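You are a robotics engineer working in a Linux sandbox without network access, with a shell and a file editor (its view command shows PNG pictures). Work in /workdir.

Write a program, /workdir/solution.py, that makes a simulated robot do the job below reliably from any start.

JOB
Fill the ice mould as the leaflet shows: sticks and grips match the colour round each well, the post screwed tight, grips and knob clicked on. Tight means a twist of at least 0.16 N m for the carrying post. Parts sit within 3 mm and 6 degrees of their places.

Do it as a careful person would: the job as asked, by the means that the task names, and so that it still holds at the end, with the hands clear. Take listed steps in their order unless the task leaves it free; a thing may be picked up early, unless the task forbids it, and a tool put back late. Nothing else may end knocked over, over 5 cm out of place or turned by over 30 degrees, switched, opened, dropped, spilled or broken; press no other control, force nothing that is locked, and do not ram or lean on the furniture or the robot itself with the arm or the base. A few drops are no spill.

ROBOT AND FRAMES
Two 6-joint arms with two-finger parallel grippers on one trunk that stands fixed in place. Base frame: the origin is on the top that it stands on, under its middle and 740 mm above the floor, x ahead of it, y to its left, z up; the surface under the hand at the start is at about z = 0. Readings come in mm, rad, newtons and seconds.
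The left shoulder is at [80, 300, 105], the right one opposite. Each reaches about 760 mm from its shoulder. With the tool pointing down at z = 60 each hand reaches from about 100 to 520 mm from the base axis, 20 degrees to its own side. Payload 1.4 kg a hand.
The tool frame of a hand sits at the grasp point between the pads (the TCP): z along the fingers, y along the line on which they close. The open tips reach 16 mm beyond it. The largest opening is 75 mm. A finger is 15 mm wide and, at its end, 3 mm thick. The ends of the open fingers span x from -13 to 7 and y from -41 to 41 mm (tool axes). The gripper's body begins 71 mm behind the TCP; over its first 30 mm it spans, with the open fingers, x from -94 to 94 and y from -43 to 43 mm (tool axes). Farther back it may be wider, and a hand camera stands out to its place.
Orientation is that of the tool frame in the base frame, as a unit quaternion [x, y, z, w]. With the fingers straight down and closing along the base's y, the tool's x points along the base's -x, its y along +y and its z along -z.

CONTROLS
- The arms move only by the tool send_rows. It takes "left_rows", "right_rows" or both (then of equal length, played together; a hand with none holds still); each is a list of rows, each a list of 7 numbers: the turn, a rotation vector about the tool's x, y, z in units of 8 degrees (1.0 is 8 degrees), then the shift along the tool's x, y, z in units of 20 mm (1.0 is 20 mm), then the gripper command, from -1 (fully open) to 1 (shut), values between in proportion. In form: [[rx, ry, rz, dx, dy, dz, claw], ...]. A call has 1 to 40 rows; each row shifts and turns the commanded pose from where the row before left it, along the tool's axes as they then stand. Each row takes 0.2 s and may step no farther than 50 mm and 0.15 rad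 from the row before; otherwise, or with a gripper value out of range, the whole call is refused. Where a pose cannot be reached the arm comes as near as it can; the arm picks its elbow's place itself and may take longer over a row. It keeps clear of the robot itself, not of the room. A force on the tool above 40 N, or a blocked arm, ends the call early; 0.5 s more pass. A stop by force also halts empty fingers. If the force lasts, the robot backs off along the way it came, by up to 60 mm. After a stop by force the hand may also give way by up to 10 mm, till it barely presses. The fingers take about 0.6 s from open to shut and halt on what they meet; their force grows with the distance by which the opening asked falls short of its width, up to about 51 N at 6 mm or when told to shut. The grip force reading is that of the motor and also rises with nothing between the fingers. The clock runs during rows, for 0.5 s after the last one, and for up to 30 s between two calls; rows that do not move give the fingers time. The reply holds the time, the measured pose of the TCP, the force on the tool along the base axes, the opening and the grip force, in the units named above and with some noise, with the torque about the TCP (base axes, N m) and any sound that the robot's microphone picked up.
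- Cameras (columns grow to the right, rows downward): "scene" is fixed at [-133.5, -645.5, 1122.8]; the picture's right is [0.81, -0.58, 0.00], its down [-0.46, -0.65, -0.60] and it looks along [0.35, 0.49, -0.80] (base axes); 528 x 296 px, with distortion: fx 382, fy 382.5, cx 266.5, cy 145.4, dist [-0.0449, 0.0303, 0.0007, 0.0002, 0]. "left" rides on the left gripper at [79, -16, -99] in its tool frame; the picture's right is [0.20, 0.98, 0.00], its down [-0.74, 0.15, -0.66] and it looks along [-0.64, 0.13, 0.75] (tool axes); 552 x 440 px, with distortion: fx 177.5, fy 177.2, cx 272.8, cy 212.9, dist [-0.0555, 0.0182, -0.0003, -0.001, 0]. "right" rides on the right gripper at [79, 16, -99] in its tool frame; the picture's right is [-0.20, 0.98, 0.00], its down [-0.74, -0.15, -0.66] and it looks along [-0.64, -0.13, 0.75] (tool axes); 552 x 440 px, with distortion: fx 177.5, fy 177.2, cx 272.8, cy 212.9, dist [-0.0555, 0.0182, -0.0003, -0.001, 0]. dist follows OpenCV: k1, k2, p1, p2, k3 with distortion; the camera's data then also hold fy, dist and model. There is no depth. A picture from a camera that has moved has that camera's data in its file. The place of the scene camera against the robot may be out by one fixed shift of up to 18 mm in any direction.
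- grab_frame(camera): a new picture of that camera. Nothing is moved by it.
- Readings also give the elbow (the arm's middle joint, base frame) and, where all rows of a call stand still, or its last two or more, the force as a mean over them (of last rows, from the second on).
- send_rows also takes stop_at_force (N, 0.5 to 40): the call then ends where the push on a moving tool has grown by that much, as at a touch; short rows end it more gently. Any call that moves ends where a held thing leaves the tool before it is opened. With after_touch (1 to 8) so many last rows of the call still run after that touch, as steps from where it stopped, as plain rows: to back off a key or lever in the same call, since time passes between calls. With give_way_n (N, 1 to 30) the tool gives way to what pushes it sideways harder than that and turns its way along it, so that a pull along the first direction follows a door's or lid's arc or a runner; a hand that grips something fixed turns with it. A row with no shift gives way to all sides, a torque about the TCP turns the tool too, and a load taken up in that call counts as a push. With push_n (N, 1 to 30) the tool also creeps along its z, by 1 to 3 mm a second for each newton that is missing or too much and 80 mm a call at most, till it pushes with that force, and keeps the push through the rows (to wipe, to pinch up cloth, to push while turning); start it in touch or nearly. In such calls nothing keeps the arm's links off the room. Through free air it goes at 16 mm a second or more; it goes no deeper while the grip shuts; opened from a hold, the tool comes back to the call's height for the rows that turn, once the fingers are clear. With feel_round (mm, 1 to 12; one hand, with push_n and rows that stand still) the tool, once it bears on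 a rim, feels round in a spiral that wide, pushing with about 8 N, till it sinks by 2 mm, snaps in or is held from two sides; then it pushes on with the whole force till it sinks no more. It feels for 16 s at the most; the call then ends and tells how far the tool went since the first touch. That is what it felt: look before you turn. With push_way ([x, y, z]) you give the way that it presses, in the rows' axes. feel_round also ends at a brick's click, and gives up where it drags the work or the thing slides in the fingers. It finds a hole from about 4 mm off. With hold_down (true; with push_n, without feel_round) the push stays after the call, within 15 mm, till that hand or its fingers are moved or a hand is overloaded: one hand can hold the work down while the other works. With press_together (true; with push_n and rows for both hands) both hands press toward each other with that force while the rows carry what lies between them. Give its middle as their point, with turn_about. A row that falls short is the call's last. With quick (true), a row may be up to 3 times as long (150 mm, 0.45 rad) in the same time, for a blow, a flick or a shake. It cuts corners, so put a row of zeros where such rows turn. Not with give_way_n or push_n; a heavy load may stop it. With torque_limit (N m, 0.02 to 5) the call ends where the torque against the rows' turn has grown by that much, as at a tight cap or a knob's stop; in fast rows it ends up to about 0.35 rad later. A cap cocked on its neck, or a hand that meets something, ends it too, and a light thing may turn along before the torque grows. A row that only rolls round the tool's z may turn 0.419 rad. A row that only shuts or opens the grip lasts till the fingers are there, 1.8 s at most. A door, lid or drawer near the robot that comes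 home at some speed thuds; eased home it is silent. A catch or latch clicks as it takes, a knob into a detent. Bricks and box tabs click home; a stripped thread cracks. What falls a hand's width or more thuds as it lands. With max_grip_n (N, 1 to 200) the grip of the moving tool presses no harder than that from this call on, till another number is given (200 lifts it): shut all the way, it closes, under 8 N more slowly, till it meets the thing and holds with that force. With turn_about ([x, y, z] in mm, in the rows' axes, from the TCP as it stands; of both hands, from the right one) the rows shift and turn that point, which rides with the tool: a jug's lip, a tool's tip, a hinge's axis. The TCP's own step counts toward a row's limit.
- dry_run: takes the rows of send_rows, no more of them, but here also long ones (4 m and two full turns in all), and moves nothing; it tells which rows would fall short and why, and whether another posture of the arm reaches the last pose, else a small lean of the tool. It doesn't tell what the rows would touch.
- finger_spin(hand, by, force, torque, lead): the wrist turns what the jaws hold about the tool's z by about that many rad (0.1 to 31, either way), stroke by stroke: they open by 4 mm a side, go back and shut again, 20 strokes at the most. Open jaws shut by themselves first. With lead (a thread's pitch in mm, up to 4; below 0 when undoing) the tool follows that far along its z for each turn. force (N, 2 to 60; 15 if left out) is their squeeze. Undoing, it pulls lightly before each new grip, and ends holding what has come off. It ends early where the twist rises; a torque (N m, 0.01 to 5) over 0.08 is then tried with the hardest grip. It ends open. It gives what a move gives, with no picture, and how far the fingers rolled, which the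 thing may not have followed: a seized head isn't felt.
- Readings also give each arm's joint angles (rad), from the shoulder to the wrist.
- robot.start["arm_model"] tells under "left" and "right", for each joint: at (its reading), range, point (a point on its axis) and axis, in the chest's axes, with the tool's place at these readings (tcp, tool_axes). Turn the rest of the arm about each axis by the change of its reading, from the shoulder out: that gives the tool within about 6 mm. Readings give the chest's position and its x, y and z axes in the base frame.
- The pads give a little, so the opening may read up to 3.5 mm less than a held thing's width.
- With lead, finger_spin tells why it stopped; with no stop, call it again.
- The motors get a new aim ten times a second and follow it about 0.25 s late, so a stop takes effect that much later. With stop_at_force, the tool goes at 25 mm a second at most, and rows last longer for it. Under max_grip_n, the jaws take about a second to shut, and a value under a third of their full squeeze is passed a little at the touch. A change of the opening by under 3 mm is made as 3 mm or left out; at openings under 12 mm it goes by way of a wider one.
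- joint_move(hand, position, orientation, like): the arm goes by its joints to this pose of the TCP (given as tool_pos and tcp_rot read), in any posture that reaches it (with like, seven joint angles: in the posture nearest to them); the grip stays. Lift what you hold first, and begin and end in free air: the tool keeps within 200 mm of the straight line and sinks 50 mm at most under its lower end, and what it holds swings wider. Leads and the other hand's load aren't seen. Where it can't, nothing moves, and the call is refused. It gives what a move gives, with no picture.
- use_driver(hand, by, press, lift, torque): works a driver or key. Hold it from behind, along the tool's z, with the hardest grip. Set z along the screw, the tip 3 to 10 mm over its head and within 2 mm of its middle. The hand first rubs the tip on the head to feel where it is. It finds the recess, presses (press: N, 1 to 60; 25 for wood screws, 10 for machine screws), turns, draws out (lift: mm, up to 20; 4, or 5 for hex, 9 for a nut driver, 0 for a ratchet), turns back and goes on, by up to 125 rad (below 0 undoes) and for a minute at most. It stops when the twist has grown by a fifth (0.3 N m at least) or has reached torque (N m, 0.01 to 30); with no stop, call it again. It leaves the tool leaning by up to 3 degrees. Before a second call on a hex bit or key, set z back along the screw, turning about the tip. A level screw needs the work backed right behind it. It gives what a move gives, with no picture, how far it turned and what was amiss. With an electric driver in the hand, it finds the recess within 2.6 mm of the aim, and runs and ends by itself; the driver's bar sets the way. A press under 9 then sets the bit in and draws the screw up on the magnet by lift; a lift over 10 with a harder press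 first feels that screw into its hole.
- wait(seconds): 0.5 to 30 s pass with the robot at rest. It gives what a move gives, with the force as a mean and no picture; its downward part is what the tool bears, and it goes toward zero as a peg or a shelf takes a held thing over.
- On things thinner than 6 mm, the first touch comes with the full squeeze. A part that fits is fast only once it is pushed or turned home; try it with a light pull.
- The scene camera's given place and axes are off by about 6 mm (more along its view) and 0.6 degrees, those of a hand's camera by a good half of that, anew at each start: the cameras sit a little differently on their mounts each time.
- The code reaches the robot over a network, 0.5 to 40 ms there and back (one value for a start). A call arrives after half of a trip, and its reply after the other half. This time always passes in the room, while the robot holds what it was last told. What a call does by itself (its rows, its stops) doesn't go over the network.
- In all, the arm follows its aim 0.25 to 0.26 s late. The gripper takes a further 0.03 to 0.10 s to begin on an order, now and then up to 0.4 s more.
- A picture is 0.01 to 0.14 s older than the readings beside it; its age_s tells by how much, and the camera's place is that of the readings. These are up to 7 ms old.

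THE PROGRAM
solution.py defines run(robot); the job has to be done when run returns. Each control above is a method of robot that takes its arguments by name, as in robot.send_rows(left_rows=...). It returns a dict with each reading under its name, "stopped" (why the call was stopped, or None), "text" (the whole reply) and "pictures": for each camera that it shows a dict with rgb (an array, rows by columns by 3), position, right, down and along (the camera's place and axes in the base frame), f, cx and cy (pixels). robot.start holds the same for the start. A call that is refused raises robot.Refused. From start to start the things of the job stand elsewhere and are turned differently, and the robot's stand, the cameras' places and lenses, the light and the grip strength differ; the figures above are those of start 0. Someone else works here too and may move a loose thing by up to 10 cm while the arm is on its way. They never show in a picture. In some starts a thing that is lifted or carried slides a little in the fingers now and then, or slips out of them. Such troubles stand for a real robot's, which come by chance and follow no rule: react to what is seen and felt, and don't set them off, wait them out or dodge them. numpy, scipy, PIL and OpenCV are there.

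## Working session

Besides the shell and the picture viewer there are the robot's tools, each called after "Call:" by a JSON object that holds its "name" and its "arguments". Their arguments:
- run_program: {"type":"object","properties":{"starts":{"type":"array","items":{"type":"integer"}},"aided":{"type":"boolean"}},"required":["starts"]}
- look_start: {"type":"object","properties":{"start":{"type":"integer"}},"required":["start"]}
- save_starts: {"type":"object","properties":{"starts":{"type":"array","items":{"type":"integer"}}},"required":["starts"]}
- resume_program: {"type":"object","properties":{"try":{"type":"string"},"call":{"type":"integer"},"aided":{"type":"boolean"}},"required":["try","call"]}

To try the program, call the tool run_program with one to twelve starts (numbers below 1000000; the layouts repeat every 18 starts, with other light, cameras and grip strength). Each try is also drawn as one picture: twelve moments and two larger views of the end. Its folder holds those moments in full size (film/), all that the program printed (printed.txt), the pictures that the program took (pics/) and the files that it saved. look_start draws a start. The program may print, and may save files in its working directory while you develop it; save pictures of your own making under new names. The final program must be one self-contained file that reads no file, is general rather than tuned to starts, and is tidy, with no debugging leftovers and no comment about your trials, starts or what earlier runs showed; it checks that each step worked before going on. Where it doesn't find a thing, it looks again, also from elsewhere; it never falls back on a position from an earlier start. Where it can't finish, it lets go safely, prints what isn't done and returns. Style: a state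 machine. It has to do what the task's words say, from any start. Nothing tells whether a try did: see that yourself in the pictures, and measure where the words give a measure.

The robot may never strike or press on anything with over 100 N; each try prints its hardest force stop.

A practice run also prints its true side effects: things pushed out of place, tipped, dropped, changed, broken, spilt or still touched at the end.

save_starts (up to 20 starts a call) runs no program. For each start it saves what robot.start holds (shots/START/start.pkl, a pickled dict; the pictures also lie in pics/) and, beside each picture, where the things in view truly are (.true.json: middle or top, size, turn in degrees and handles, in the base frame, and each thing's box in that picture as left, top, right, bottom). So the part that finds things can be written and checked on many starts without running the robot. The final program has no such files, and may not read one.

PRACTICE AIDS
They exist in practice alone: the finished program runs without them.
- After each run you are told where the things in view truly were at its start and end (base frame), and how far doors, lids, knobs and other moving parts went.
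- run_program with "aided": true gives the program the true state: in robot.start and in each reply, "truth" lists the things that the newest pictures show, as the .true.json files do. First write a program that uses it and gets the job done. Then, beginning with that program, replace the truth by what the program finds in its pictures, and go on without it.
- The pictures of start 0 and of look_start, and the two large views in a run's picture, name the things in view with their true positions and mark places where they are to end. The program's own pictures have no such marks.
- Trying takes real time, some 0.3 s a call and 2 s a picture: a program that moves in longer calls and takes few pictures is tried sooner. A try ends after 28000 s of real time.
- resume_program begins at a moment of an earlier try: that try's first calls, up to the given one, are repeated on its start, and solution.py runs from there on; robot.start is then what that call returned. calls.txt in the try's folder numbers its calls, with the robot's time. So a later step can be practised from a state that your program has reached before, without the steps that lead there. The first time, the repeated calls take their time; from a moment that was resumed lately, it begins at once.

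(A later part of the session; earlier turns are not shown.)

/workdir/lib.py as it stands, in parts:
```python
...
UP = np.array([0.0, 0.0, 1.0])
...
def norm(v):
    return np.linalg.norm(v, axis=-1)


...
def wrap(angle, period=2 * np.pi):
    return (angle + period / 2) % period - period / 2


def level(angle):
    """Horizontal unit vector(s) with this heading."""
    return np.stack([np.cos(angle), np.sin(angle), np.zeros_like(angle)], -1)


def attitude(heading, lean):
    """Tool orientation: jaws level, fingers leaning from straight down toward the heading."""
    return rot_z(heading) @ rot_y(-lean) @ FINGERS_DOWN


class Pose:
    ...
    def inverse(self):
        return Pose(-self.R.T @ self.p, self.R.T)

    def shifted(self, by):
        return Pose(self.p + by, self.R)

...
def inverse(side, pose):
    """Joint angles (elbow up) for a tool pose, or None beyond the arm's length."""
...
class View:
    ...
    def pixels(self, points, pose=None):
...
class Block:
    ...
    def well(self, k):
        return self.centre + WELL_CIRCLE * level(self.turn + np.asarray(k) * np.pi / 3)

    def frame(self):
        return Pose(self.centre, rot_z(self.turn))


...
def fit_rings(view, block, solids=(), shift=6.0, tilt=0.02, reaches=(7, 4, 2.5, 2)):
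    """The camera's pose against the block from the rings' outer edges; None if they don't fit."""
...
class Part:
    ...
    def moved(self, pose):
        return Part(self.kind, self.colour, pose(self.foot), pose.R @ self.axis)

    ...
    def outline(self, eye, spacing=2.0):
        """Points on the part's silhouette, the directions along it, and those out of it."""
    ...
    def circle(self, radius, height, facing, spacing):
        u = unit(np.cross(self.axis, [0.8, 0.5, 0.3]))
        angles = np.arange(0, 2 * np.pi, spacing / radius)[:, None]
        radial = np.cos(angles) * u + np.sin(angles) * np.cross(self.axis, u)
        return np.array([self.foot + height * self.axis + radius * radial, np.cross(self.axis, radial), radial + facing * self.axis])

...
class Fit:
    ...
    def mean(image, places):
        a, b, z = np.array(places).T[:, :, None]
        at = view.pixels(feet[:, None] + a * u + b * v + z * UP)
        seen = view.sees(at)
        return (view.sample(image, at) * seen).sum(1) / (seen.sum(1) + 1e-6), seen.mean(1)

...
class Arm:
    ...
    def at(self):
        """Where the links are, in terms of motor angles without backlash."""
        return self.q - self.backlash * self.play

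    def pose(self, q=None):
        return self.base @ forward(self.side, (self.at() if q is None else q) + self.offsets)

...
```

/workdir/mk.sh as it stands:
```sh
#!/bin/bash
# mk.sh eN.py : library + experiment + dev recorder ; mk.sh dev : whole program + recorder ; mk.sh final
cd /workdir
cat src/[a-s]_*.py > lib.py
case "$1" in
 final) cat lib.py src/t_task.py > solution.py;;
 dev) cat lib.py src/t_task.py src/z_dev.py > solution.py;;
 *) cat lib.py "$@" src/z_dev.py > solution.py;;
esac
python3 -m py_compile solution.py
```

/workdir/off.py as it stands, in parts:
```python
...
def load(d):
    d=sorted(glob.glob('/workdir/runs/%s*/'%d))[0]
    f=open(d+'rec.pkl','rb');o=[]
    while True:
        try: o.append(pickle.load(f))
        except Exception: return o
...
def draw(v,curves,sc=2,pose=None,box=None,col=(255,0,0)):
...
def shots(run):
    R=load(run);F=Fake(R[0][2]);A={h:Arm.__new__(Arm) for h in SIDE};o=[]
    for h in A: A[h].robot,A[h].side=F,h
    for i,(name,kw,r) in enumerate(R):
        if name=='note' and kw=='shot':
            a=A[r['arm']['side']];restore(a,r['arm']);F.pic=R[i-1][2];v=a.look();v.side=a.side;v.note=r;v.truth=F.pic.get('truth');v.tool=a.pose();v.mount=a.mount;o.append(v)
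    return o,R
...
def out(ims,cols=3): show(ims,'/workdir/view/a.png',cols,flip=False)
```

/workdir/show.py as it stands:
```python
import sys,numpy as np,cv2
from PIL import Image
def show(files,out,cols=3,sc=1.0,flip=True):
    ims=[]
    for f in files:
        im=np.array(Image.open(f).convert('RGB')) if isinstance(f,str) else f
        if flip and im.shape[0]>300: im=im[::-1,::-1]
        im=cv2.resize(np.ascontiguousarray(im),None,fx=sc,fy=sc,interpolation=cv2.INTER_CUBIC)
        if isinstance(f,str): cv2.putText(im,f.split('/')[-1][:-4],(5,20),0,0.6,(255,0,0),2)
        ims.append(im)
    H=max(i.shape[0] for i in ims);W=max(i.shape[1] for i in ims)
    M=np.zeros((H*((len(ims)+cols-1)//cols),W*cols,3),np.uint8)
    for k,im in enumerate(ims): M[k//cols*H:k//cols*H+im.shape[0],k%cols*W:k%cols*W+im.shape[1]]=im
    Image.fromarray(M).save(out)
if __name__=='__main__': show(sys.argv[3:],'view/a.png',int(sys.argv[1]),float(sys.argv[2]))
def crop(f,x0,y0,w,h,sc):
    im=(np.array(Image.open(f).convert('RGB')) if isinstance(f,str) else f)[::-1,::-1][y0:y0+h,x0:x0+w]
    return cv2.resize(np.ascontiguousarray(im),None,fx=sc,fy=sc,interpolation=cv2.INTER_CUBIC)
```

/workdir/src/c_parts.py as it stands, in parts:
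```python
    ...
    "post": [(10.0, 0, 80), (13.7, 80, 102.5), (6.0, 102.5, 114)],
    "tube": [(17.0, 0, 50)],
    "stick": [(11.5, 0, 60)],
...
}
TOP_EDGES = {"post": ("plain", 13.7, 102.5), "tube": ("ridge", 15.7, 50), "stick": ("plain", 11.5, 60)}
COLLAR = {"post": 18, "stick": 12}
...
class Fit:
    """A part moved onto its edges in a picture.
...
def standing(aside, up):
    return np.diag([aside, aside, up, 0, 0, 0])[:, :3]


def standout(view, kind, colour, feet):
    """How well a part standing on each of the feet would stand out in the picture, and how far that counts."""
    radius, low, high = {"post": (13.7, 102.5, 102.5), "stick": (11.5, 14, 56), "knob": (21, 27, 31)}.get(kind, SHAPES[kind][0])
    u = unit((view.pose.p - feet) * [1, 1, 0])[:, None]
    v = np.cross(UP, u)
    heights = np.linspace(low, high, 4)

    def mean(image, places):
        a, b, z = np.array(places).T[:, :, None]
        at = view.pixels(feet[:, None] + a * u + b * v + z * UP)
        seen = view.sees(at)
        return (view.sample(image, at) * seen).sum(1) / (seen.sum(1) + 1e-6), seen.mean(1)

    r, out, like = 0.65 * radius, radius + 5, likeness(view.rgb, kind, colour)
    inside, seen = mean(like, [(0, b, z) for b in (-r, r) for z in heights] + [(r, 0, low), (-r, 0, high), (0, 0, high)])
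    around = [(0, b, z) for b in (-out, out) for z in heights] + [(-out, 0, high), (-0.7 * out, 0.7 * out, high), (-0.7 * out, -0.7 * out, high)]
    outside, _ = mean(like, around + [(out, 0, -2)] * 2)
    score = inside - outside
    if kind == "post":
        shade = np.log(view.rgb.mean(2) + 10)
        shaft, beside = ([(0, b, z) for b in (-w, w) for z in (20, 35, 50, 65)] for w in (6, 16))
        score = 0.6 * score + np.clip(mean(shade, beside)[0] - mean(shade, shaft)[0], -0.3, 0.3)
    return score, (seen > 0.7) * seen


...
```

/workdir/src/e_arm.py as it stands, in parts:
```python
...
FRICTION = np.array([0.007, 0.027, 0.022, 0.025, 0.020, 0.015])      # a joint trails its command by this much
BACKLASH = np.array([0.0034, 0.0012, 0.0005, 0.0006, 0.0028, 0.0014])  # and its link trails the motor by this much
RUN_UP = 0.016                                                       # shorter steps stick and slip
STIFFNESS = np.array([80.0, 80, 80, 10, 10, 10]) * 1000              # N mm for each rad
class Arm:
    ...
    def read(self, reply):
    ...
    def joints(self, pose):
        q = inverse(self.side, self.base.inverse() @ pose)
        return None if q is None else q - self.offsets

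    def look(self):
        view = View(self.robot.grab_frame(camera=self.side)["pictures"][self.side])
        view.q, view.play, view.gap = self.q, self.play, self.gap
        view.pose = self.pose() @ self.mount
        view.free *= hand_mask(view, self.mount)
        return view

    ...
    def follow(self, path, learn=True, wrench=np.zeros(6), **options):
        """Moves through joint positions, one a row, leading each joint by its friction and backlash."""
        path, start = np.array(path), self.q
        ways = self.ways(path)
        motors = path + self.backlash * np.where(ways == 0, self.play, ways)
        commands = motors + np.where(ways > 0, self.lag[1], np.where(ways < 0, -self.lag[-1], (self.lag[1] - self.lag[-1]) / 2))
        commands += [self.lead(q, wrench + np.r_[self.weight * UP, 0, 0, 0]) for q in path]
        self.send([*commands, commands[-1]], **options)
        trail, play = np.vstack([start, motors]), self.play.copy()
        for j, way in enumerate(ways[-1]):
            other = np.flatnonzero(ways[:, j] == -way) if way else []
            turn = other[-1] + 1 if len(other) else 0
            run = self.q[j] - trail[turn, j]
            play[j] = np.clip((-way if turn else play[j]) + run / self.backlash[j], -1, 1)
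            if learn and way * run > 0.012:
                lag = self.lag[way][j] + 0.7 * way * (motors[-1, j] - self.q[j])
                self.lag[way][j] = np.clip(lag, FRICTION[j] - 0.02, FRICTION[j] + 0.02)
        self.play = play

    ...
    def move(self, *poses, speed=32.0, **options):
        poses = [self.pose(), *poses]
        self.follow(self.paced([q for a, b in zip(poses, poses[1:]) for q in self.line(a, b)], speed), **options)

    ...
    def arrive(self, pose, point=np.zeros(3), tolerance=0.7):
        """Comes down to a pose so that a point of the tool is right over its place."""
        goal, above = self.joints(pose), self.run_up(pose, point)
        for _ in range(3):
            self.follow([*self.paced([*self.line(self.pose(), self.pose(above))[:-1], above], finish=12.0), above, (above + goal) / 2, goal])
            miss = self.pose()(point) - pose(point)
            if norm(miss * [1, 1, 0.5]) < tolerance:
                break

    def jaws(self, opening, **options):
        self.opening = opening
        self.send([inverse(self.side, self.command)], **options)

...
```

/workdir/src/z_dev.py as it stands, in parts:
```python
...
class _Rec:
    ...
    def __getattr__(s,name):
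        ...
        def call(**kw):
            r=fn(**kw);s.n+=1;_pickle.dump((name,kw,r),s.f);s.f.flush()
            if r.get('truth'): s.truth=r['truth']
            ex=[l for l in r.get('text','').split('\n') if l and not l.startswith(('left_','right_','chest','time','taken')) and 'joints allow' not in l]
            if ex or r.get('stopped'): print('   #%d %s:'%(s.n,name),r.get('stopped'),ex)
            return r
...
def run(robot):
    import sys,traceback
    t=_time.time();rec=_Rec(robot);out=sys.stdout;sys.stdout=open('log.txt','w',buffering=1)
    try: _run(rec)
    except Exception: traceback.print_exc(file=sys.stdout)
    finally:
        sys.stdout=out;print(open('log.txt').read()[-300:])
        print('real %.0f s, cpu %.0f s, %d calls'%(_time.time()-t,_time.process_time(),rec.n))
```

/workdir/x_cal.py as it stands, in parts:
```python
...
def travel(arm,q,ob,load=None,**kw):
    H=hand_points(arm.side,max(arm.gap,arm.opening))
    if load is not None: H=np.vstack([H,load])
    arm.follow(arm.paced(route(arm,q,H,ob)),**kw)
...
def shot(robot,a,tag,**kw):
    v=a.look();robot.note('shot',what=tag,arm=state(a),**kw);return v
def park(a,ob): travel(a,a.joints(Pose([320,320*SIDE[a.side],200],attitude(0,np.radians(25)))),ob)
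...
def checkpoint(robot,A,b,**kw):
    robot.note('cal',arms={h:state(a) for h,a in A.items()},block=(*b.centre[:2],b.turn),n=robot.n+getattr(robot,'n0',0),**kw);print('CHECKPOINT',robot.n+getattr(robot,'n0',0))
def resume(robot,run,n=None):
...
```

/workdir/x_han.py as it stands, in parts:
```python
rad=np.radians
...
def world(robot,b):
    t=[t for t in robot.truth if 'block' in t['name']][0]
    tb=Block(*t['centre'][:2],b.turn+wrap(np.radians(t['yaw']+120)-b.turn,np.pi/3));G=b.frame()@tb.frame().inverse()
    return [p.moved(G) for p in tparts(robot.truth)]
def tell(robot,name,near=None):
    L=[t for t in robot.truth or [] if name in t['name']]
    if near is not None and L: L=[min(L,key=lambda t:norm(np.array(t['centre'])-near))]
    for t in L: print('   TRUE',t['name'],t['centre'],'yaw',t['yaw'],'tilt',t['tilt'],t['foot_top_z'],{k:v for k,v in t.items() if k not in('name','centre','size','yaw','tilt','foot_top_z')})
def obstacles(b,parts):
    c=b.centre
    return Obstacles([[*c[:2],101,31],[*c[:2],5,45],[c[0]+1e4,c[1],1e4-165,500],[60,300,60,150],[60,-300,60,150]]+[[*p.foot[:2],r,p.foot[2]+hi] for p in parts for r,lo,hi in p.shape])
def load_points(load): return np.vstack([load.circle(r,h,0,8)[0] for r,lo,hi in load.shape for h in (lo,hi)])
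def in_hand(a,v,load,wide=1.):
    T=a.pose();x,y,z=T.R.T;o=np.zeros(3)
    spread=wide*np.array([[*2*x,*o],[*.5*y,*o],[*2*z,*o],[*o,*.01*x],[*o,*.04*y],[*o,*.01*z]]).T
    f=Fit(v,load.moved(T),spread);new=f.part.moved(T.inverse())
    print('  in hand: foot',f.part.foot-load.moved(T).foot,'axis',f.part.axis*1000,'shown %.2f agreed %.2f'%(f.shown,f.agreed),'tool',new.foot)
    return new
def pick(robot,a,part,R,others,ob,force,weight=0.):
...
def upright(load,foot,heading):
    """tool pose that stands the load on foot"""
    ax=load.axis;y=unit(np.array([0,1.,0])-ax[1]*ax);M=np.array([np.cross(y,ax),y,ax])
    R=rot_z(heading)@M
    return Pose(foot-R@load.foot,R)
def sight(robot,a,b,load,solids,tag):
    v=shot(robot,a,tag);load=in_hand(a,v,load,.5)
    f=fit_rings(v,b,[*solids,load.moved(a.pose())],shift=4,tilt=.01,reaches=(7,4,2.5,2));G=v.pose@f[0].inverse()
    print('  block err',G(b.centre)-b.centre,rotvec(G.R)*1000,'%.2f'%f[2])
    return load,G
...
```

```bash
cd /workdir && cat runs/012_start0/log.txt
```

```text
hard p [343.02  49.65  74.06] dq [-10.41   5.83  14.2  -17.6  -21.91  13.88] F [-0.8 -0.4  2. ] T [ 0.16 -0.08 -0.07] gap 32.9 49.7
0.012 1 mean [ 0.1   8.07  6.55 -5.27 -1.36  1.85] std [4.85 3.04 2.2  1.34 2.84 3.84]
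0.02 1 mean [-1.12  5.44 10.95 -6.54  0.67 -1.32] std [1.17 2.97 5.15 5.02 0.83 1.35]
0.035 1 mean [-3.28 14.97  8.56 -3.56 -0.57 -2.14] std [1.47 2.88 5.32 3.45 1.31 1.12]
0.035 2 mean [ -2.13  12.44  11.4  -10.12  -0.5   -2.32] std [2.18 2.92 5.62 5.35 1.8  3.17]
0.02 3 mean [ 1.02  1.3   7.6  -1.81  1.3  -5.43] std [2.03 2.33 5.31 4.08 1.09 1.54]
   TRUE mould tube [408.0, -34.0, 93.0] yaw -114.0 tilt 1 [68.0, 118.0] {}
```

```bash
cd /workdir && cat >> off.py <<'E'
def inhand_truth(V,b,load,tb):
    """true in-hand foot from truth lists, for shots V"""
    o=[]
    for v in V:
        f=fit_rings(v,b,[load.moved(v.tool)],shift=4,tilt=.01,reaches=(7,4,2.5,2))
        if f is None: continue
        G=v.pose@f[0].inverse();v.G=G
        t=[t for t in v.truth if 'block' in t['name']][0];tb=Block(*t['centre'][:2],b.turn+wrap(np.radians(t['yaw']+120)-b.turn,np.pi/3))
        H=G@b.frame()@tb.frame().inverse()
        L=[H(np.array(t['centre'])) for t in v.truth if load.kind in t['name']]
        c=min(L,key=lambda c:norm(c-v.tool.p));o.append(v.tool.inverse()(c))
    return np.array(o)
E
cat > g5.py <<'E'
from off import *
V,R=shots('012')
d=[r for n,k,r in load('011') if n=='note' and k=='cal'][0]
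b=Block(*d['block']);ld=Part('tube',None,*d['load'])
C=inhand_truth(V,b,ld,None);print(C,C.mean(0),C.std(0),'est middle',ld.foot+25*ld.axis,ld.axis)
t=Part('tube',None,C.mean(0)-25*ld.axis,ld.axis)
ims=[]
for v in [V[0],V[-5],V[-4],V[-3],V[-2],V[-1]]:
    c=v.pixels(v.tool([12,0,22]));e=t.moved(v.tool)
    ims.append(draw(v,[np.vstack([e.outline(v.pose.p,3)[0],e.circle(17,50,0,3)[0]])],6,box=(c[0],c[1],80,100)))
m=V[0];m.rgb=np.mean([v.rgb for v in V],0)
out(ims,3)
E
python3 g5.py
```

```text
[[ 9.22  1.56 13.57]
 [ 9.44  0.95 13.47]
 [ 9.29  0.53 13.88]
 [ 9.34  1.41 13.43]
 [ 8.82  0.76 13.21]
 [ 9.46  0.37 13.52]
 [ 8.64  0.68 13.45]
 [ 9.61  0.9  13.5 ]
 [ 9.76  0.72 13.39]
 [ 9.79  0.51 13.77]
 [ 8.82  0.73 12.91]
 [ 9.08  0.93 13.56]
 [ 9.97 -0.06 13.17]
 [ 8.45  0.17 12.63]
 [ 8.69  1.08 13.74]] [ 9.23  0.75 13.41] [0.45 0.41 0.32] est middle [ 6.53  0.61 14.93] [-0.37 -0.   -0.93]
```

View /workdir/view/a.png

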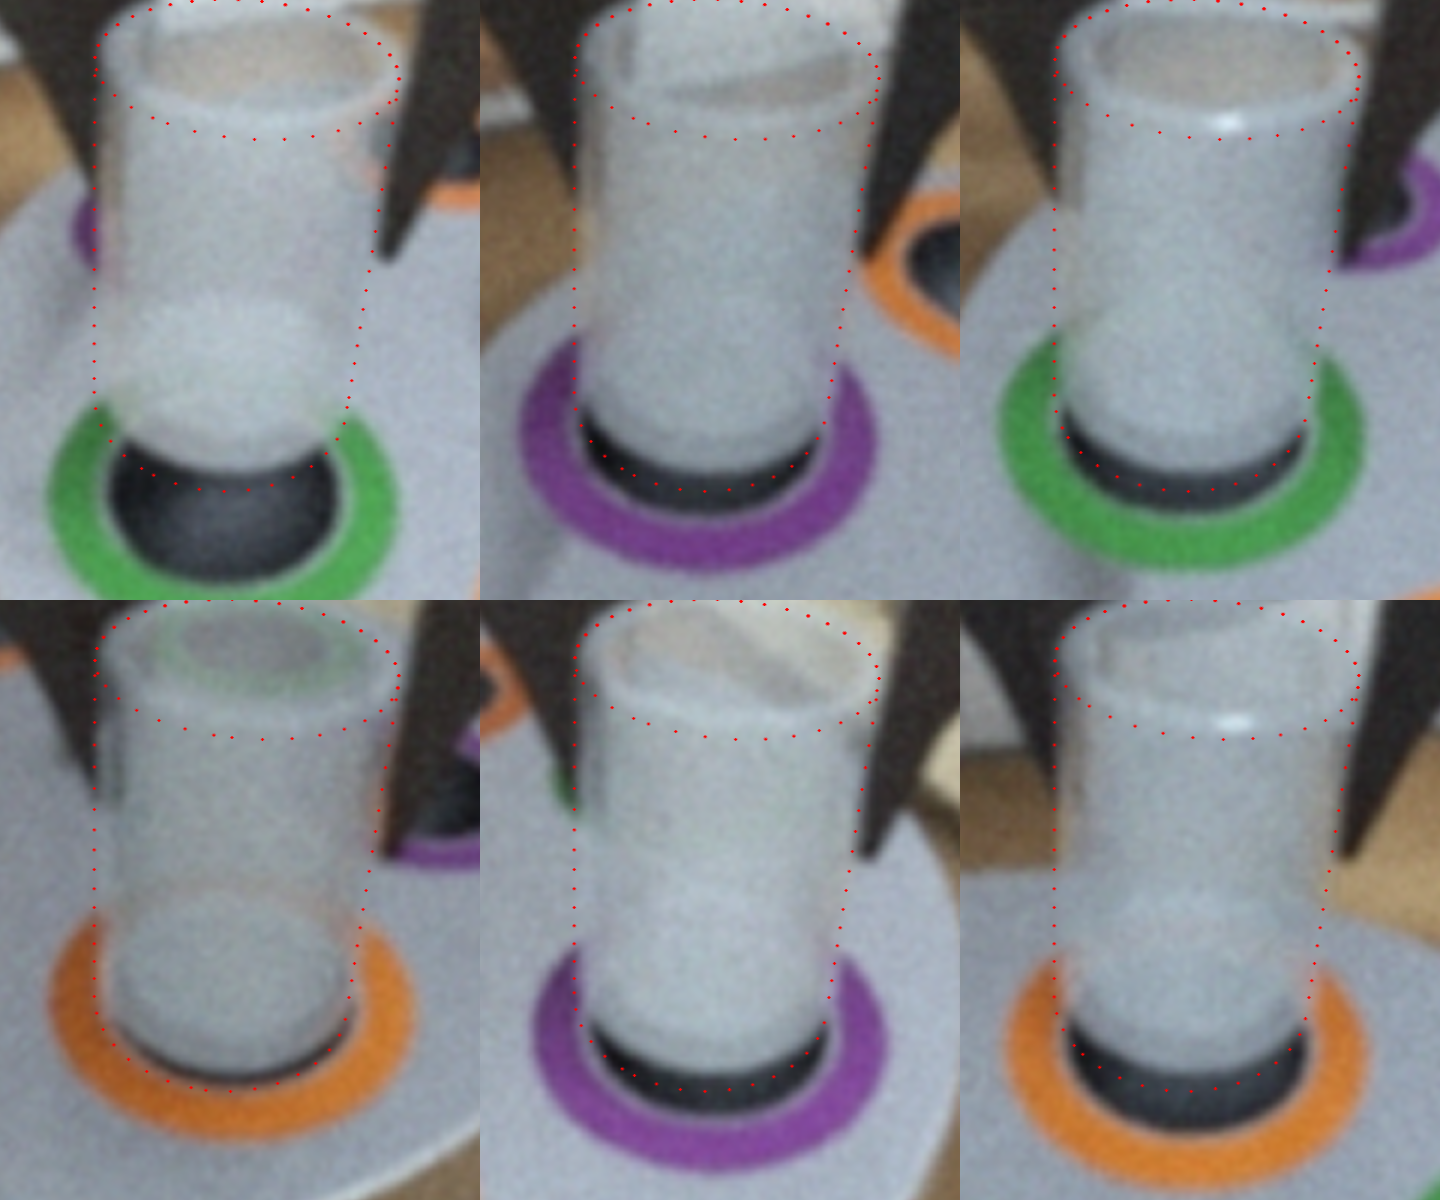

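```bash
cd /workdir && cat >> g5.py <<'E'
V,R=shots('012');m=V[0];m.rgb=np.mean([v.rgb for v in V],0);m.rgb=(m.rgb-60)*1.8
e=t.moved(m.tool);c=m.pixels(m.tool([10,0,18]))
ims=[draw(m,[],9,box=(c[0],c[1],80,110)),draw(m,[e.circle(17,50,0,2)[0],e.circle(15,50,0,2)[0],e.circle(14,0,0,2)[0],e.circle(17,3,0,2)[0]],9,box=(c[0],c[1],80,110),col=None)]
out(ims,2)
E
python3 g5.py >/dev/null
```

```text
(no output)
```

View /workdir/view/a.png

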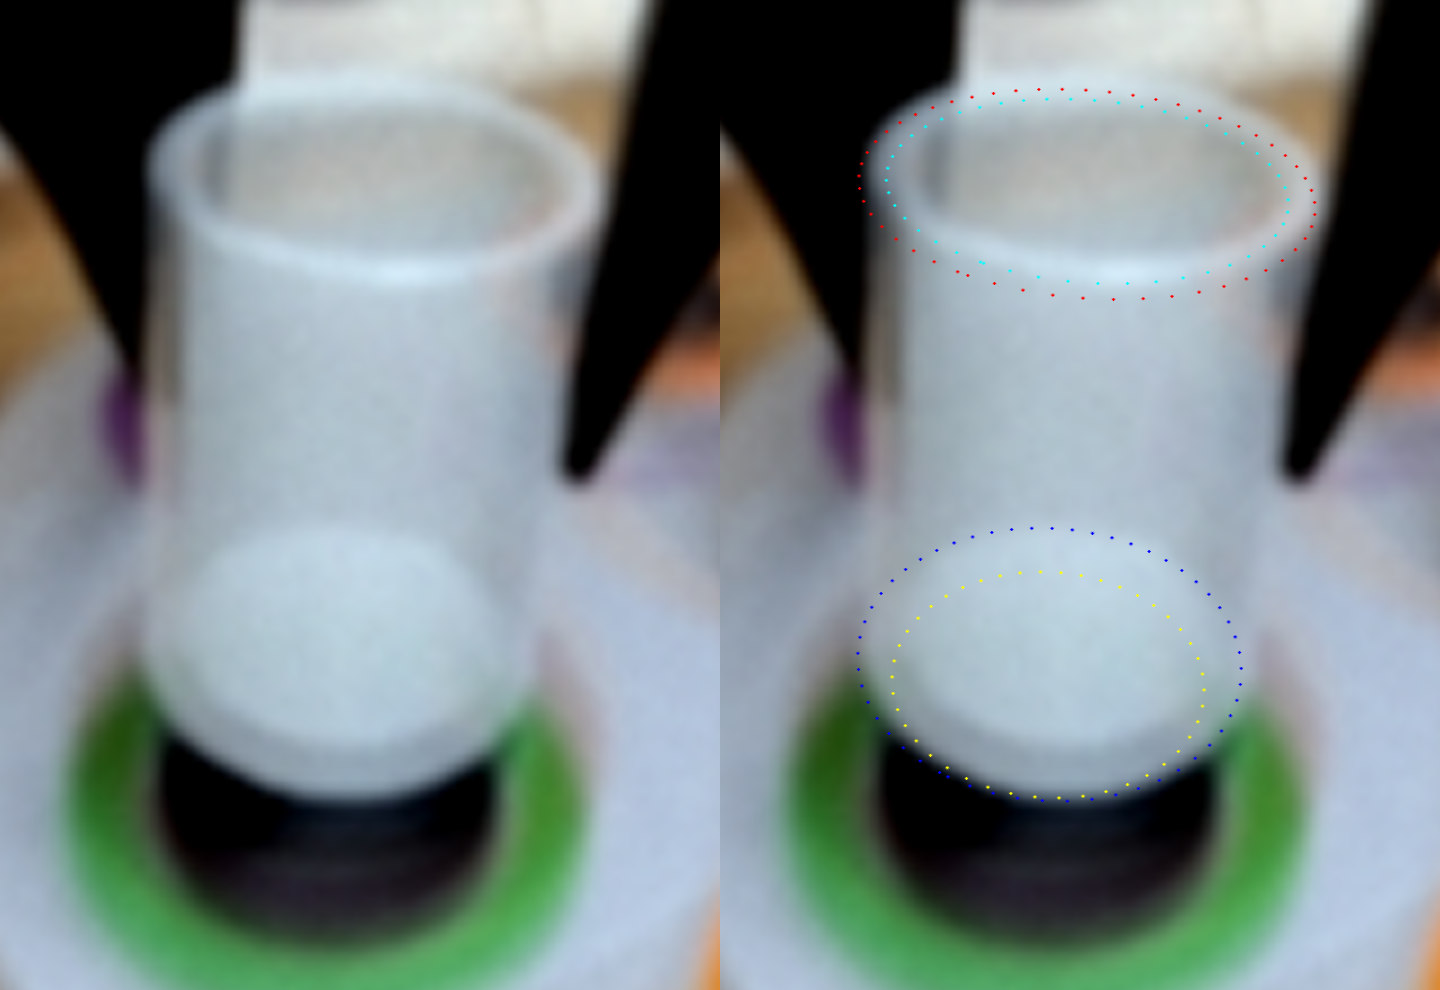

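```bash
cd /workdir && sed -i 's/"tube": \[(17.0, 0, 50)\]/"tube": [(14.3, 0, 2.5), (17.0, 2.5, 50)]/; s/"tube": ("ridge", 15.7, 50)/"tube": ("ridge", 15.25, 50)/; s/.get(kind, SHAPES\[kind\]\[0\])/.get(kind, max(SHAPES[kind]))/' src/c_parts.py && ./mk.sh x_cal.py x_han.py e9.py && cat > g6.py <<'E'
from off import *
V,R=shots('012');V1,_=shots('011')
d=[r for n,k,r in load('011') if n=='note' and k=='cal'][0]
ld=Part('tube',None,*d['load'])
for v in V1[2:5]+V:
    T=v.tool;x,y,z=T.R.T;o=np.zeros(3)
    spread=np.array([[*3*x,*o],[*.5*y,*o],[*3*z,*o],[*o,*.01*x],[*o,*.04*y],[*o,*.01*z]]).T
    f=Fit(v,ld.moved(T),spread);n=f.part.moved(T.inverse());print(n.foot+25*n.axis,n.foot,(n.axis-ld.axis)*1000,'%.2f %.2f'%(f.shown,f.agreed),np.sqrt(f.covariance.diagonal())[:3])
for v in V1[:2]:
    f=Fit(v,Part('tube',None,[319,185,4]),standing(4,3),[Part('tube',None,[259,185,4])],-1,(7,5,3,2));print(f.part.foot,f.agreed)
E
python3 g6.py
```

```text
[ 9.12  0.33 12.3 ] [18.42  0.42 35.5 ] [-3.97  1.33  1.58] 0.62 0.86 [0.55 0.13 0.37]
[ 9.23  0.22 12.26] [18.71  0.19 35.39] [-11.45   5.9    4.6 ] 0.62 0.60 [0.54 0.41 0.53]
[ 8.72  0.13 12.99] [18.23  0.28 36.11] [-12.29  -1.02   4.96] 0.61 0.67 [0.54 0.39 0.5 ]
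[ 8.89  0.2  12.54] [18.24  0.17 35.73] [-5.97  5.97  2.37] 0.62 0.62 [0.54 0.41 0.52]
[ 8.57  0.16 13.11] [18.07  0.25 36.24] [-11.93   1.16   4.81] 0.62 0.65 [0.5  0.39 0.46]
[ 8.57  0.4  12.95] [18.    0.48 36.11] [-9.27  1.71  3.71] 0.62 0.61 [0.55 0.42 0.52]
[ 8.8   0.12 12.72] [18.17  0.24 35.9 ] [-6.84  0.26  2.73] 0.62 0.68 [0.48 0.38 0.44]
[ 8.53  0.17 13.18] [17.98  0.2  36.33] [-10.1    3.4    4.05] 0.62 0.63 [0.52 0.4  0.49]
[ 8.76  0.11 13.01] [18.34  0.2  36.1 ] [-15.22   1.38   6.16] 0.62 0.71 [0.48 0.37 0.43]
[ 8.82  0.12 12.61] [18.11  0.16 35.82] [-3.59  3.47  1.42] 0.62 0.62 [0.5  0.39 0.46]
[ 8.61  0.09 13.01] [18.01  0.18 36.17] [-8.19  0.97  3.28] 0.62 0.64 [0.49 0.39 0.46]
[ 8.58  0.16 13.05] [18.04  0.16 36.19] [-10.61   5.08   4.25] 0.62 0.61 [0.53 0.41 0.5 ]
[ 8.7   0.16 12.77] [18.04  0.14 35.96] [-5.59  5.65  2.22] 0.62 0.58 [0.53 0.41 0.51]
[ 8.5   0.25 13.35] [17.85  0.27 36.53] [-6.27  3.86  2.49] 0.62 0.70 [0.53 0.37 0.48]
[ 8.7   0.13 12.84] [18.01  0.05 36.04] [-4.35  8.24  1.73] 0.62 0.79 [0.54 0.15 0.35]
[ 8.92  0.01 11.31] [17.8   0.19 34.68] [12.43 -2.4  -4.81] 0.61 0.82 [0.3  0.46 0.32]
[ 8.98  0.06 12.41] [18.52  0.23 35.52] [-13.76  -1.93   5.58] 0.61 0.81 [0.44 0.32 0.33]
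[ 8.67  0.16 12.95] [18.    0.15 36.14] [-5.5   5.09  2.18] 0.62 0.74 [0.55 0.21 0.39]
[318.67 184.48   4.62] 0.9159663865546218
[317.96 183.84   5.18] 0.93
```

```bash
cd /workdir && python3 - <<'E'
s=open('src/e_arm.py').read()
s=s.replace("above, (above + goal) / 2, goal])","above, goal])").replace("RUN_UP = 0.016 ","RUN_UP = 0.018 ").replace("+ 0.7 * way","+ 0.35 * way")
open('src/e_arm.py','w').write(s)
E
cat > e10.py <<'E'
def run(robot):
    global VERB
    VERB=False
    A,b=resume(robot,'011_start0');d=robot.saved;a=A['left'];load=Part('tube',None,[18.1,.2,36.0],d['load'][1]+[-.008,0,.003]);hd=d['hd'];W=b.well(d['k']);G=Pose(*d['G'])
    a.lag={1:FRICTION.copy(),-1:FRICTION.copy()}
    a.jaws(0,max_grip_n=200)
    rel=lambda:G.inverse()(a.pose()(load.foot))-W
    for r,an in ((0,0),(1.5,0),(1.5,3.14),(1.5,1.57),(1.5,-1.57),(3,0),(3,3.14),(3,1.57),(3,-1.57)):
        off=r*level(float(an)+hd);a.arrive(upright(load,G(W+off+UP*5),hd),load.foot,1.0);print('OFFSET',off,'at',rel())
        for z in (-3,-10,-17,-24,-31) if r==0 else (-3,-10):
            a.follow([a.joints(upright(load,G(W+off+UP*z),hd))],learn=False);print('  ',z,rel(),'F',a.force)
            if rel()[2]>z+6: break
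        if r==0: shot(robot,a,'in',block=(*b.centre[:2],b.turn));tell(robot,'tube',W)
        a.move(upright(load,G(W+off+UP*12),hd),learn=False)
        load=in_hand(a,a.look(),load)
    tell(robot,'tube',W);tell(robot,'block')
E
./mk.sh x_cal.py x_han.py e10.py
```

```text
(no output)
```

Call:
{"name": "resume_program", "arguments": {"try": "011_start0", "call": 49, "aided": true}}

```text
start 0: the program ran to its end; ended at 154 s after 62 calls; force stops 0; side effects: im tube5 is still touched; picture: runs/013_start0/film.png
truly, at the start (base frame, mm): freezer block middle [353.0, -12.0, 22.0], turned -84.0 degrees; mould tube middle [262.0, 335.0, 29.0], turned -90.0 degrees; cucumber stick middle [397.0, 185.0, 34.0], turned -90.0 degrees; mould tube middle [262.0, 260.0, 29.0], turned -90.0 degrees; carrot stick middle [397.0, 335.0, 34.0], turned -90.0 degrees; mould tube middle [262.0, 185.0, 29.0], turned -90.0 degrees; beetroot stick middle [457.0, 260.0, 34.0], turned -90.0 degrees; mould tube middle [322.0, 335.0, 29.0], turned -90.0 degrees; cucumber stick middle [457.0, 335.0, 34.0], turned -90.0 degrees; mould tube middle [322.0, 260.0, 29.0], turned -90.0 degrees; carrot stick middle [457.0, 185.0, 34.0], turned -90.0 degrees; mould tube middle [322.0, 185.0, 29.0], turned -90.0 degrees; beetroot stick middle [397.0, 260.0, 34.0], turned -90.0 degrees; carrying post middle [444.0, -209.0, 61.0], turned -90.0 degrees; carrying knob middle [443.0, -304.0, 20.0], turned -90.0 degrees; green grip middle [323.0, -258.0, 29.0], turned -90.0 degrees
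truly, at the end (base frame, mm): freezer block middle [353.0, -12.0, 22.0], turned -84.0 degrees; mould tube middle [262.0, 335.0, 29.0], turned -90.0 degrees; cucumber stick middle [397.0, 185.0, 34.0], turned -90.0 degrees; mould tube middle [262.0, 260.0, 29.0], turned -90.0 degrees; mould tube middle [262.0, 185.0, 29.0], turned -90.0 degrees; beetroot stick middle [457.0, 260.0, 34.0], turned -90.0 degrees; mould tube middle [322.0, 335.0, 29.0], turned -90.0 degrees; mould tube middle [322.0, 260.0, 29.0], turned -90.0 degrees; carrot stick middle [457.0, 185.0, 34.0], turned -90.0 degrees; mould tube middle [342.0, 52.0, 64.0], turned -131.0 degrees; beetroot stick middle [397.0, 260.0, 34.0], turned -90.0 degrees; carrying post middle [444.0, -209.0, 61.0], turned -90.0 degrees; carrying knob middle [443.0, -304.0, 20.0], turned -90.0 degrees; green grip middle [323.0, -258.0, 29.0], turned -90.0 degrees; orange grip middle [263.0, -333.0, 29.0], turned -90.0 degrees; purple grip middle [264.0, -183.0, 29.0], turned -90.0 degrees
 [-1.14 -3.5  -2.19] F [ 1.3 -3.  10.9]
  in hand: foot [-0.19  0.28  0.27] axis [  9.23  -6.96 999.93] shown 0.61 agreed 0.67 tool [18.58 -0.01 35.87]
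   TRUE mould tube [342.0, 52.0, 64.0] yaw -131.0 tilt 0 [39.0, 89.0] {}
   TRUE freezer block [353.0, -12.0, 22.0] yaw -84.0 tilt 0 [0.0, 44.0] {}

real 299 s, cpu 1 s, 62 calls
```

```bash
cd /workdir && cat runs/013_start0/log.txt
```

```text
OFFSET [ 0. -0.  0.] at [ 1.12 -0.05  4.75]
   -3 [ 0.61 -0.35 -2.81] F [1.4 1.2 3.5]
   -10 [  0.44  -0.2  -10.88] F [-0.1  0.1  4. ]
   -17 [  0.43  -0.09 -15.66] F [ 3.5 -1.3  1.8]
   -24 [  0.65  -0.21 -19.42] F [-0.2  0.   8.3]
   -31 [  0.39  -0.63 -20.06] F [ 3.2 -1.2 14.4]
   TRUE mould tube [346.0, 51.0, 35.0] yaw -131.0 tilt 1 [10.0, 60.0] {}
  in hand: foot [ 0.04 -0.04 -0.49] axis [ 24.91 -21.49 999.46] shown 0.62 agreed 0.73 tool [18.23  0.2  36.48]
OFFSET [ 1.12 -1.    0.  ] at [ 0.44 -1.53  5.29]
   -3 [ 0.68 -0.47 -3.47] F [-0.7 -0.1  3.2]
   -10 [  0.74  -0.37 -10.16] F [ 1.9 -2.7  3. ]
  in hand: foot [-0.1   0.19  0.43] axis [  4.33  -2.64 999.99] shown 0.62 agreed 0.69 tool [18.24  0.27 36.01]
OFFSET [-1.12  1.    0.  ] at [-1.33  0.57  3.56]
   -3 [-0.32 -0.02 -1.95] F [ 4.8 -5.6  1.4]
   -10 [ -0.29   0.15 -11.35] F [-0.4 -0.3  2.6]
  in hand: foot [-0.18  0.11  0.29] axis [  9.46 -10.18 999.9 ] shown 0.62 agreed 0.65 tool [18.33  0.24 35.66]
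OFFSET [1.   1.12 0.  ] at [0.07 2.56 0.51]
   -3 [ 0.8   1.96 -1.21] F [-0.6 -0.3  6.2]
   -10 [ 0.62  1.35 -9.49] F [ 0.1 -0.2  3.6]
  in hand: foot [ 0.16 -0.3  -0.5 ] axis [ 16.23 -11.07 999.81] shown 0.61 agreed 0.67 tool [18.22  0.13 36.24]
OFFSET [-1.   -1.12  0.  ] at [-1.03 -1.25  5.48]
   -3 [-1.27 -0.9  -1.33] F [ 0.1 -0.6  3.8]
   -10 [-0.85 -0.6  -8.41] F [-0.2  0.5  4.2]
  in hand: foot [-0.08  0.   -0.01] axis [ 13.71  -7.37 999.88] shown 0.61 agreed 0.66 tool [18.29  0.08 36.23]
OFFSET [ 2.24 -1.99  0.  ] at [ 0.76 -1.44  2.07]
   -3 [ 0.3  -0.91 -3.96] F [ 1.1 -1.2  2.3]
   -10 [ 0.17 -0.7  -8.65] F [-0.7 -1.2  3.1]
  in hand: foot [-0.19  0.12  0.27] axis [  8.94  -3.69 999.95] shown 0.62 agreed 0.68 tool [18.39  0.04 35.89]
OFFSET [-2.24  2.    0.  ] at [-2.29  1.82  6.49]
   -3 [-1.28  2.06  0.15] F [0.8 0.8 3.7]
   -10 [-0.45  0.64 -6.31] F [ 0.4 -0.5  3.7]
  in hand: foot [ 0.25 -0.3  -0.21] axis [ 10.12  -9.91 999.9 ] shown 0.61 agreed 0.67 tool [18.12 -0.02 36.23]
OFFSET [1.99 2.24 0.  ] at [1.87 3.01 5.67]
   -3 [ 2.81  2.   -0.1 ] F [0.3 0.3 3.1]
   -10 [ 3.07  1.81 -1.77] F [ 0.6 -0.6  9.7]
  in hand: foot [-0.22  0.1  -0.11] axis [ 13.75 -12.21 999.83] shown 0.61 agreed 0.70 tool [18.37 -0.09 36.25]
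OFFSET [-1.99 -2.24  0.  ] at [-2.86 -2.47  5.55]
   -3 [-1.43 -3.39 -1.8 ] F [ 0.4 -0.2  5.8]
   -10 [-1.14 -3.5  -2.19] F [ 1.3 -3.  10.9]
  in hand: foot [-0.19  0.28  0.27] axis [  9.23  -6.96 999.93] shown 0.61 agreed 0.67 tool [18.58 -0.01 35.87]
   TRUE mould tube [342.0, 52.0, 64.0] yaw -131.0 tilt 0 [39.0, 89.0] {}
   TRUE freezer block [353.0, -12.0, 22.0] yaw -84.0 tilt 0 [0.0, 44.0] {}
```

```bash
cd /workdir
nproc; uptime; ls -la --time-style=full-iso runs/013_start0/ runs/013_start0/pics | head -50; tail -n 64 runs/013_start0/calls.txt | awk '{printf "%s:%s:%s ",$1,$2,substr($4,1,1)}'
```

```text
2
 06:16:37 up  1:49,  0 users,  load average: 0.00, 0.02, 0.01
runs/013_start0/:
total 9488
drwxr-xr-x  4 agent agent    4096 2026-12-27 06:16:22.511933713 +0000 .
drwxr-xr-x 18 agent agent    4096 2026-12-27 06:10:07.723920015 +0000 ..
-rw-r--r--  1 agent agent    2302 1970-01-01 00:00:00.000000000 +0000 calls.txt
drwxr-xr-x  2 agent agent    4096 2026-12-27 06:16:22.479933712 +0000 film
-rw-r--r--  1 agent agent 1308822 1970-01-01 00:00:00.000000000 +0000 film.png
-rw-r--r--  1 agent agent    2627 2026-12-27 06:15:09.303931037 +0000 log.txt
drwxr-xr-x  2 agent agent    4096 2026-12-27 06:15:09.257042989 +0000 pics
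-rw-r--r--  1 agent agent     331 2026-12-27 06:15:09.303931037 +0000 printed.txt
-rw-r--r--  1 agent agent 8319602 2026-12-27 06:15:09.263931036 +0000 rec.pkl
-rw-r--r--  1 agent agent   52219 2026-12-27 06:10:07.731033271 +0000 solution.py

runs/013_start0/pics:
total 4260
drwxr-xr-x 2 agent agent   4096 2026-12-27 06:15:09.257042989 +0000 .
drwxr-xr-x 4 agent agent   4096 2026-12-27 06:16:22.511933713 +0000 ..
-rw-r--r-- 1 agent agent    276 1970-01-01 00:00:00.000000000 +0000 066_left.json
-rw-r--r-- 1 agent agent 388454 1970-01-01 00:00:00.000000000 +0000 066_left.png
-rw-r--r-- 1 agent agent    276 1970-01-01 00:00:00.000000000 +0000 077_left.json
-rw-r--r-- 1 agent agent 390888 1970-01-01 00:00:00.000000000 +0000 077_left.png
-rw-r--r-- 1 agent agent    275 1970-01-01 00:00:00.000000000 +0000 080_left.json
-rw-r--r-- 1 agent agent 388385 1970-01-01 00:00:00.000000000 +0000 080_left.png
-rw-r--r-- 1 agent agent    274 1970-01-01 00:00:00.000000000 +0000 085_left.json
-rw-r--r-- 1 agent agent 388651 1970-01-01 00:00:00.000000000 +0000 085_left.png
-rw-r--r-- 1 agent agent    274 1970-01-01 00:00:00.000000000 +0000 092_left.json
-rw-r--r-- 1 agent agent 390207 1970-01-01 00:00:00.000000000 +0000 092_left.png
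-rw-r--r-- 1 agent agent    273 1970-01-01 00:00:00.000000000 +0000 101_left.json
-rw-r--r-- 1 agent agent 388891 1970-01-01 00:00:00.000000000 +0000 101_left.png
-rw-r--r-- 1 agent agent    274 1970-01-01 00:00:00.000000000 +0000 107_left.json
-rw-r--r-- 1 agent agent 390485 1970-01-01 00:00:00.000000000 +0000 107_left.png
-rw-r--r-- 1 agent agent    275 1970-01-01 00:00:00.000000000 +0000 115_left.json
-rw-r--r-- 1 agent agent 392055 1970-01-01 00:00:00.000000000 +0000 115_left.png
-rw-r--r-- 1 agent agent    275 1970-01-01 00:00:00.000000000 +0000 121_left.json
-rw-r--r-- 1 agent agent 390697 1970-01-01 00:00:00.000000000 +0000 121_left.png
-rw-r--r-- 1 agent agent    275 1970-01-01 00:00:00.000000000 +0000 129_left.json
-rw-r--r-- 1 agent agent 390814 1970-01-01 00:00:00.000000000 +0000 129_left.png
-rw-r--r-- 1 agent agent    274 1970-01-01 00:00:00.000000000 +0000 137_left.json
-rw-r--r-- 1 agent agent 392956 1970-01-01 00:00:00.000000000 +0000 137_left.png
48:89.1:s 49:89.1:g 50:89.9:s 51:91.2:s 52:92.8:s 53:94.4:s 54:95.3:s 55:96.3:s 56:97.2:s 57:98.2:s 58:99.1:s 59:99.2:g 60:101.1:s 61:101.2:g 62:102.6:s 63:103.5:s 64:104.5:s 65:106.0:s 66:106.1:g 67:107.5:s 68:108.8:s 69:109.8:s 70:110.7:s 71:112.3:s 72:112.3:g 73:113.7:s 74:115.1:s 75:116.4:s 76:117.4:s 77:118.3:s 78:119.9:s 79:119.9:g 80:121.3:s 81:122.7:s 82:123.6:s 83:124.6:s 84:126.1:s 85:126.2:g 86:127.6:s 87:129.0:s 88:130.4:s 89:131.3:s 90:132.3:s 91:133.8:s 92:133.8:g 93:135.2:s 94:136.2:s 95:137.3:s 96:138.9:s 97:138.9:g 98:140.3:s 99:141.7:s 100:143.0:s 101:144.1:s 102:145.0:s 103:146.4:s 104:146.4:g 105:147.8:s 106:149.2:s 107:150.6:s 108:151.5:s 109:152.5:s 110:153.8:s 111:153.8:g 
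```

```bash
cd /workdir && python3 - <<'E'
s=open('src/z_dev.py').read()
s=s.replace("r=fn(**kw);s.n+=1;","t=_time.time();r=fn(**kw);s.dt.append((name,_time.time()-t,r.get('time')));s.n+=1;").replace("s.n=0;","s.n=0;s.dt=[];",1)
s=s.replace("        print('real","        print({k:(sum(1 for d in rec.dt if d[0]==k),round(sum(d[1] for d in rec.dt if d[0]==k))) for k in {d[0] for d in rec.dt}},'first',round(rec.dt[0][1]))\n        print('real")
open('src/z_dev.py','w').write(s)
E
cat >> x_han.py <<'E'
VERB=False
def bring(robot,a,b,load,spot,hd,solids,ob):
    travel(a,a.joints(upright(load,spot+UP*20,hd)),ob,load_points(load))
    load,G=sight(robot,a,b,load,solids,'over')
    for _ in range(2):
        a.arrive(upright(load,G(spot+UP*5),hd),load.foot,9)
        load,G=sight(robot,a,b,load,solids,'near');miss=G.inverse()(a.pose()(load.foot))-spot;print('miss',miss)
        if norm(miss[:2])<1.3: break
    return load,G
def let_go(robot,a,opening):
    a.weight=0;a.jaws(opening);a.move(a.pose().shifted(UP*35),learn=False)
E
cat > e11.py <<'E'
def run(robot):
    A,b=resume(robot,'011_start0');d=robot.saved;a=A['left'];load=Part('tube',None,[18.1,.2,36.0],d['load'][1]+[-.008,0,.003]);hd=d['hd'];W=b.well(d['k']);G=Pose(*d['G'])
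    P=[p for p in world(robot,b) if p.foot[2]<10];blk=(*b.centre[:2],b.turn)
    a.lag={1:FRICTION.copy(),-1:FRICTION.copy()}
    a.jaws(0,max_grip_n=200)
    rel=lambda:G.inverse()(a.pose()(load.foot))-W
    a.arrive(upright(load,G(W+UP*5),hd),load.foot,1.3)
    a.follow([a.joints(upright(load,G(W+UP*z),hd)) for z in (-4,-13,-22)],learn=False);print(rel(),a.force)
    let_go(robot,a,44);shot(robot,a,'tube',block=blk);tell(robot,'tube',W)
    tube=Part('tube',None,W-20*UP)
    stick=min([p for p in P if p.kind=='stick'],key=lambda p:norm(p.foot-[397,185,0]));P.remove(stick);print(stick)
    load=pick(robot,a,stick,attitude(0,rad(22)),P,obstacles(b,P+[stick,tube]),200)
    load,G=bring(robot,a,b,load,W+30*UP,hd,[tube],obstacles(b,P+[tube]));tell(robot,'stick',W)
    for zs in ((26,17),(8,-1),(-8,-12)):
        a.follow([a.joints(upright(load,G(W+UP*z),hd)) for z in zs],learn=False);print(zs,rel(),a.force)
    shot(robot,a,'stickin',block=blk);tell(robot,'stick',W)
    let_go(robot,a,36);shot(robot,a,'stick',block=blk);tell(robot,'stick',W)
    stick=Part('stick','green',W-15*UP);M=[tube,stick];park(a,obstacles(b,P+M))
    a=A['right'];grip=[p for p in P if p.kind=='grip' and p.colour=='green'][0];P.remove(grip);P+=[Part('grip','green',[x,y,4]) for x,y in((259,-183),(259,-258),(259,-333),(319,-183),(319,-333))]
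    load=pick(robot,a,grip,attitude(.2,rad(26)),P,obstacles(b,P+M+[grip]),200)
    hd=np.arctan2(W[1]+300,W[0]-60)
    load,G=bring(robot,a,b,load,W+45*UP,hd,M,obstacles(b,P+M));tell(robot,'grip',W)
    checkpoint(robot,A,b,load=(load.foot,load.axis),G=(G.p,G.R),hd=hd,k=d['k'])
    for z in (41,33,25,17):
        a.follow([a.joints(upright(load,G(W+UP*z),hd))],learn=False);print(z,rel(),a.force)
        if rel()[2]>z+4: break
    shot(robot,a,'gripon',block=blk);tell(robot,'grip',W)
    q=a.at()
    for F in (4,8,12,16,20,25,30):
        a.follow([q],learn=False,wrench=np.r_[0,0,-F,0,0,0.]);print(F,rel(),a.force,a.reply.get('sound'))
    shot(robot,a,'pushed',block=blk);tell(robot,'grip',W)
    for F in (15,0,-4,-8):
        a.follow([q],learn=False,wrench=np.r_[0,0,-F,0,0,0.]);print(F,rel(),a.force)
    shot(robot,a,'pulled',block=blk);tell(robot,'grip',W);tell(robot,'tube',W)
E
./mk.sh x_cal.py x_han.py e11.py
```

```text
(no output)
```

Call:
{"name": "resume_program", "arguments": {"try": "011_start0", "call": 49, "aided": true}}

```text
start 0: the program ran to its end; ended at 151 s after 58 calls; force stops 0; side effects: im grip0 is still touched; picture: runs/014_start0/film.png
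truly, at the start (base frame, mm): freezer block middle [353.0, -12.0, 22.0], turned -84.0 degrees; mould tube middle [262.0, 335.0, 29.0], turned -90.0 degrees; cucumber stick middle [397.0, 185.0, 34.0], turned -90.0 degrees; mould tube middle [262.0, 260.0, 29.0], turned -90.0 degrees; carrot stick middle [397.0, 335.0, 34.0], turned -90.0 degrees; mould tube middle [262.0, 185.0, 29.0], turned -90.0 degrees; beetroot stick middle [457.0, 260.0, 34.0], turned -90.0 degrees; mould tube middle [322.0, 335.0, 29.0], turned -90.0 degrees; cucumber stick middle [457.0, 335.0, 34.0], turned -90.0 degrees; mould tube middle [322.0, 260.0, 29.0], turned -90.0 degrees; carrot stick middle [457.0, 185.0, 34.0], turned -90.0 degrees; mould tube middle [322.0, 185.0, 29.0], turned -90.0 degrees; beetroot stick middle [397.0, 260.0, 34.0], turned -90.0 degrees; carrying post middle [444.0, -209.0, 61.0], turned -90.0 degrees; carrying knob middle [443.0, -304.0, 20.0], turned -90.0 degrees; green grip middle [323.0, -258.0, 29.0], turned -90.0 degrees
truly, at the end (base frame, mm): freezer block middle [353.0, -12.0, 22.0], turned -84.0 degrees; mould tube middle [262.0, 335.0, 29.0], turned -90.0 degrees; cucumber stick middle [346.0, 52.0, 49.0], turned -132.0 degrees; mould tube middle [262.0, 260.0, 29.0], turned -90.0 degrees; carrot stick middle [397.0, 335.0, 34.0], turned -90.0 degrees; mould tube middle [262.0, 185.0, 29.0], turned -90.0 degrees; beetroot stick middle [457.0, 260.0, 34.0], turned -90.0 degrees; mould tube middle [322.0, 335.0, 29.0], turned -90.0 degrees; cucumber stick middle [457.0, 335.0, 34.0], turned -90.0 degrees; mould tube middle [322.0, 260.0, 29.0], turned -90.0 degrees; carrot stick middle [457.0, 185.0, 34.0], turned -90.0 degrees; mould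 tube middle [347.0, 53.0, 40.0], turned -130.0 degrees; beetroot stick middle [397.0, 260.0, 34.0], turned -90.0 degrees; carrying post middle [444.0, -209.0, 61.0], turned -90.0 degrees; carrying knob middle [443.0, -304.0, 20.0], turned -90.0 degrees; green grip middle [347.0, 53.0, 80.0], turned -51.0 degrees
 [-0.19  1.36 17.51] [ 0.7  0.5 10.4]
0 [ 2.74  2.63 20.92] [ 0.5  0.  -3.2]
-4 [ 3.    3.05 25.69] [5.8 7.4 2.8]
-8 [ 3.2   3.3  26.05] [-5.3 -6.5 -5.4]
   TRUE green grip [347.0, 53.0, 80.0] yaw -51.0 tilt 0 [56.0, 105.0] {}
   TRUE mould tube [347.0, 53.0, 40.0] yaw -130.0 tilt 0 [15.0, 65.0] {}

{'grab_frame': (17, 26), 'send_rows': (41, 258)} first 4
real 286 s, cpu 2 s, 58 calls
```

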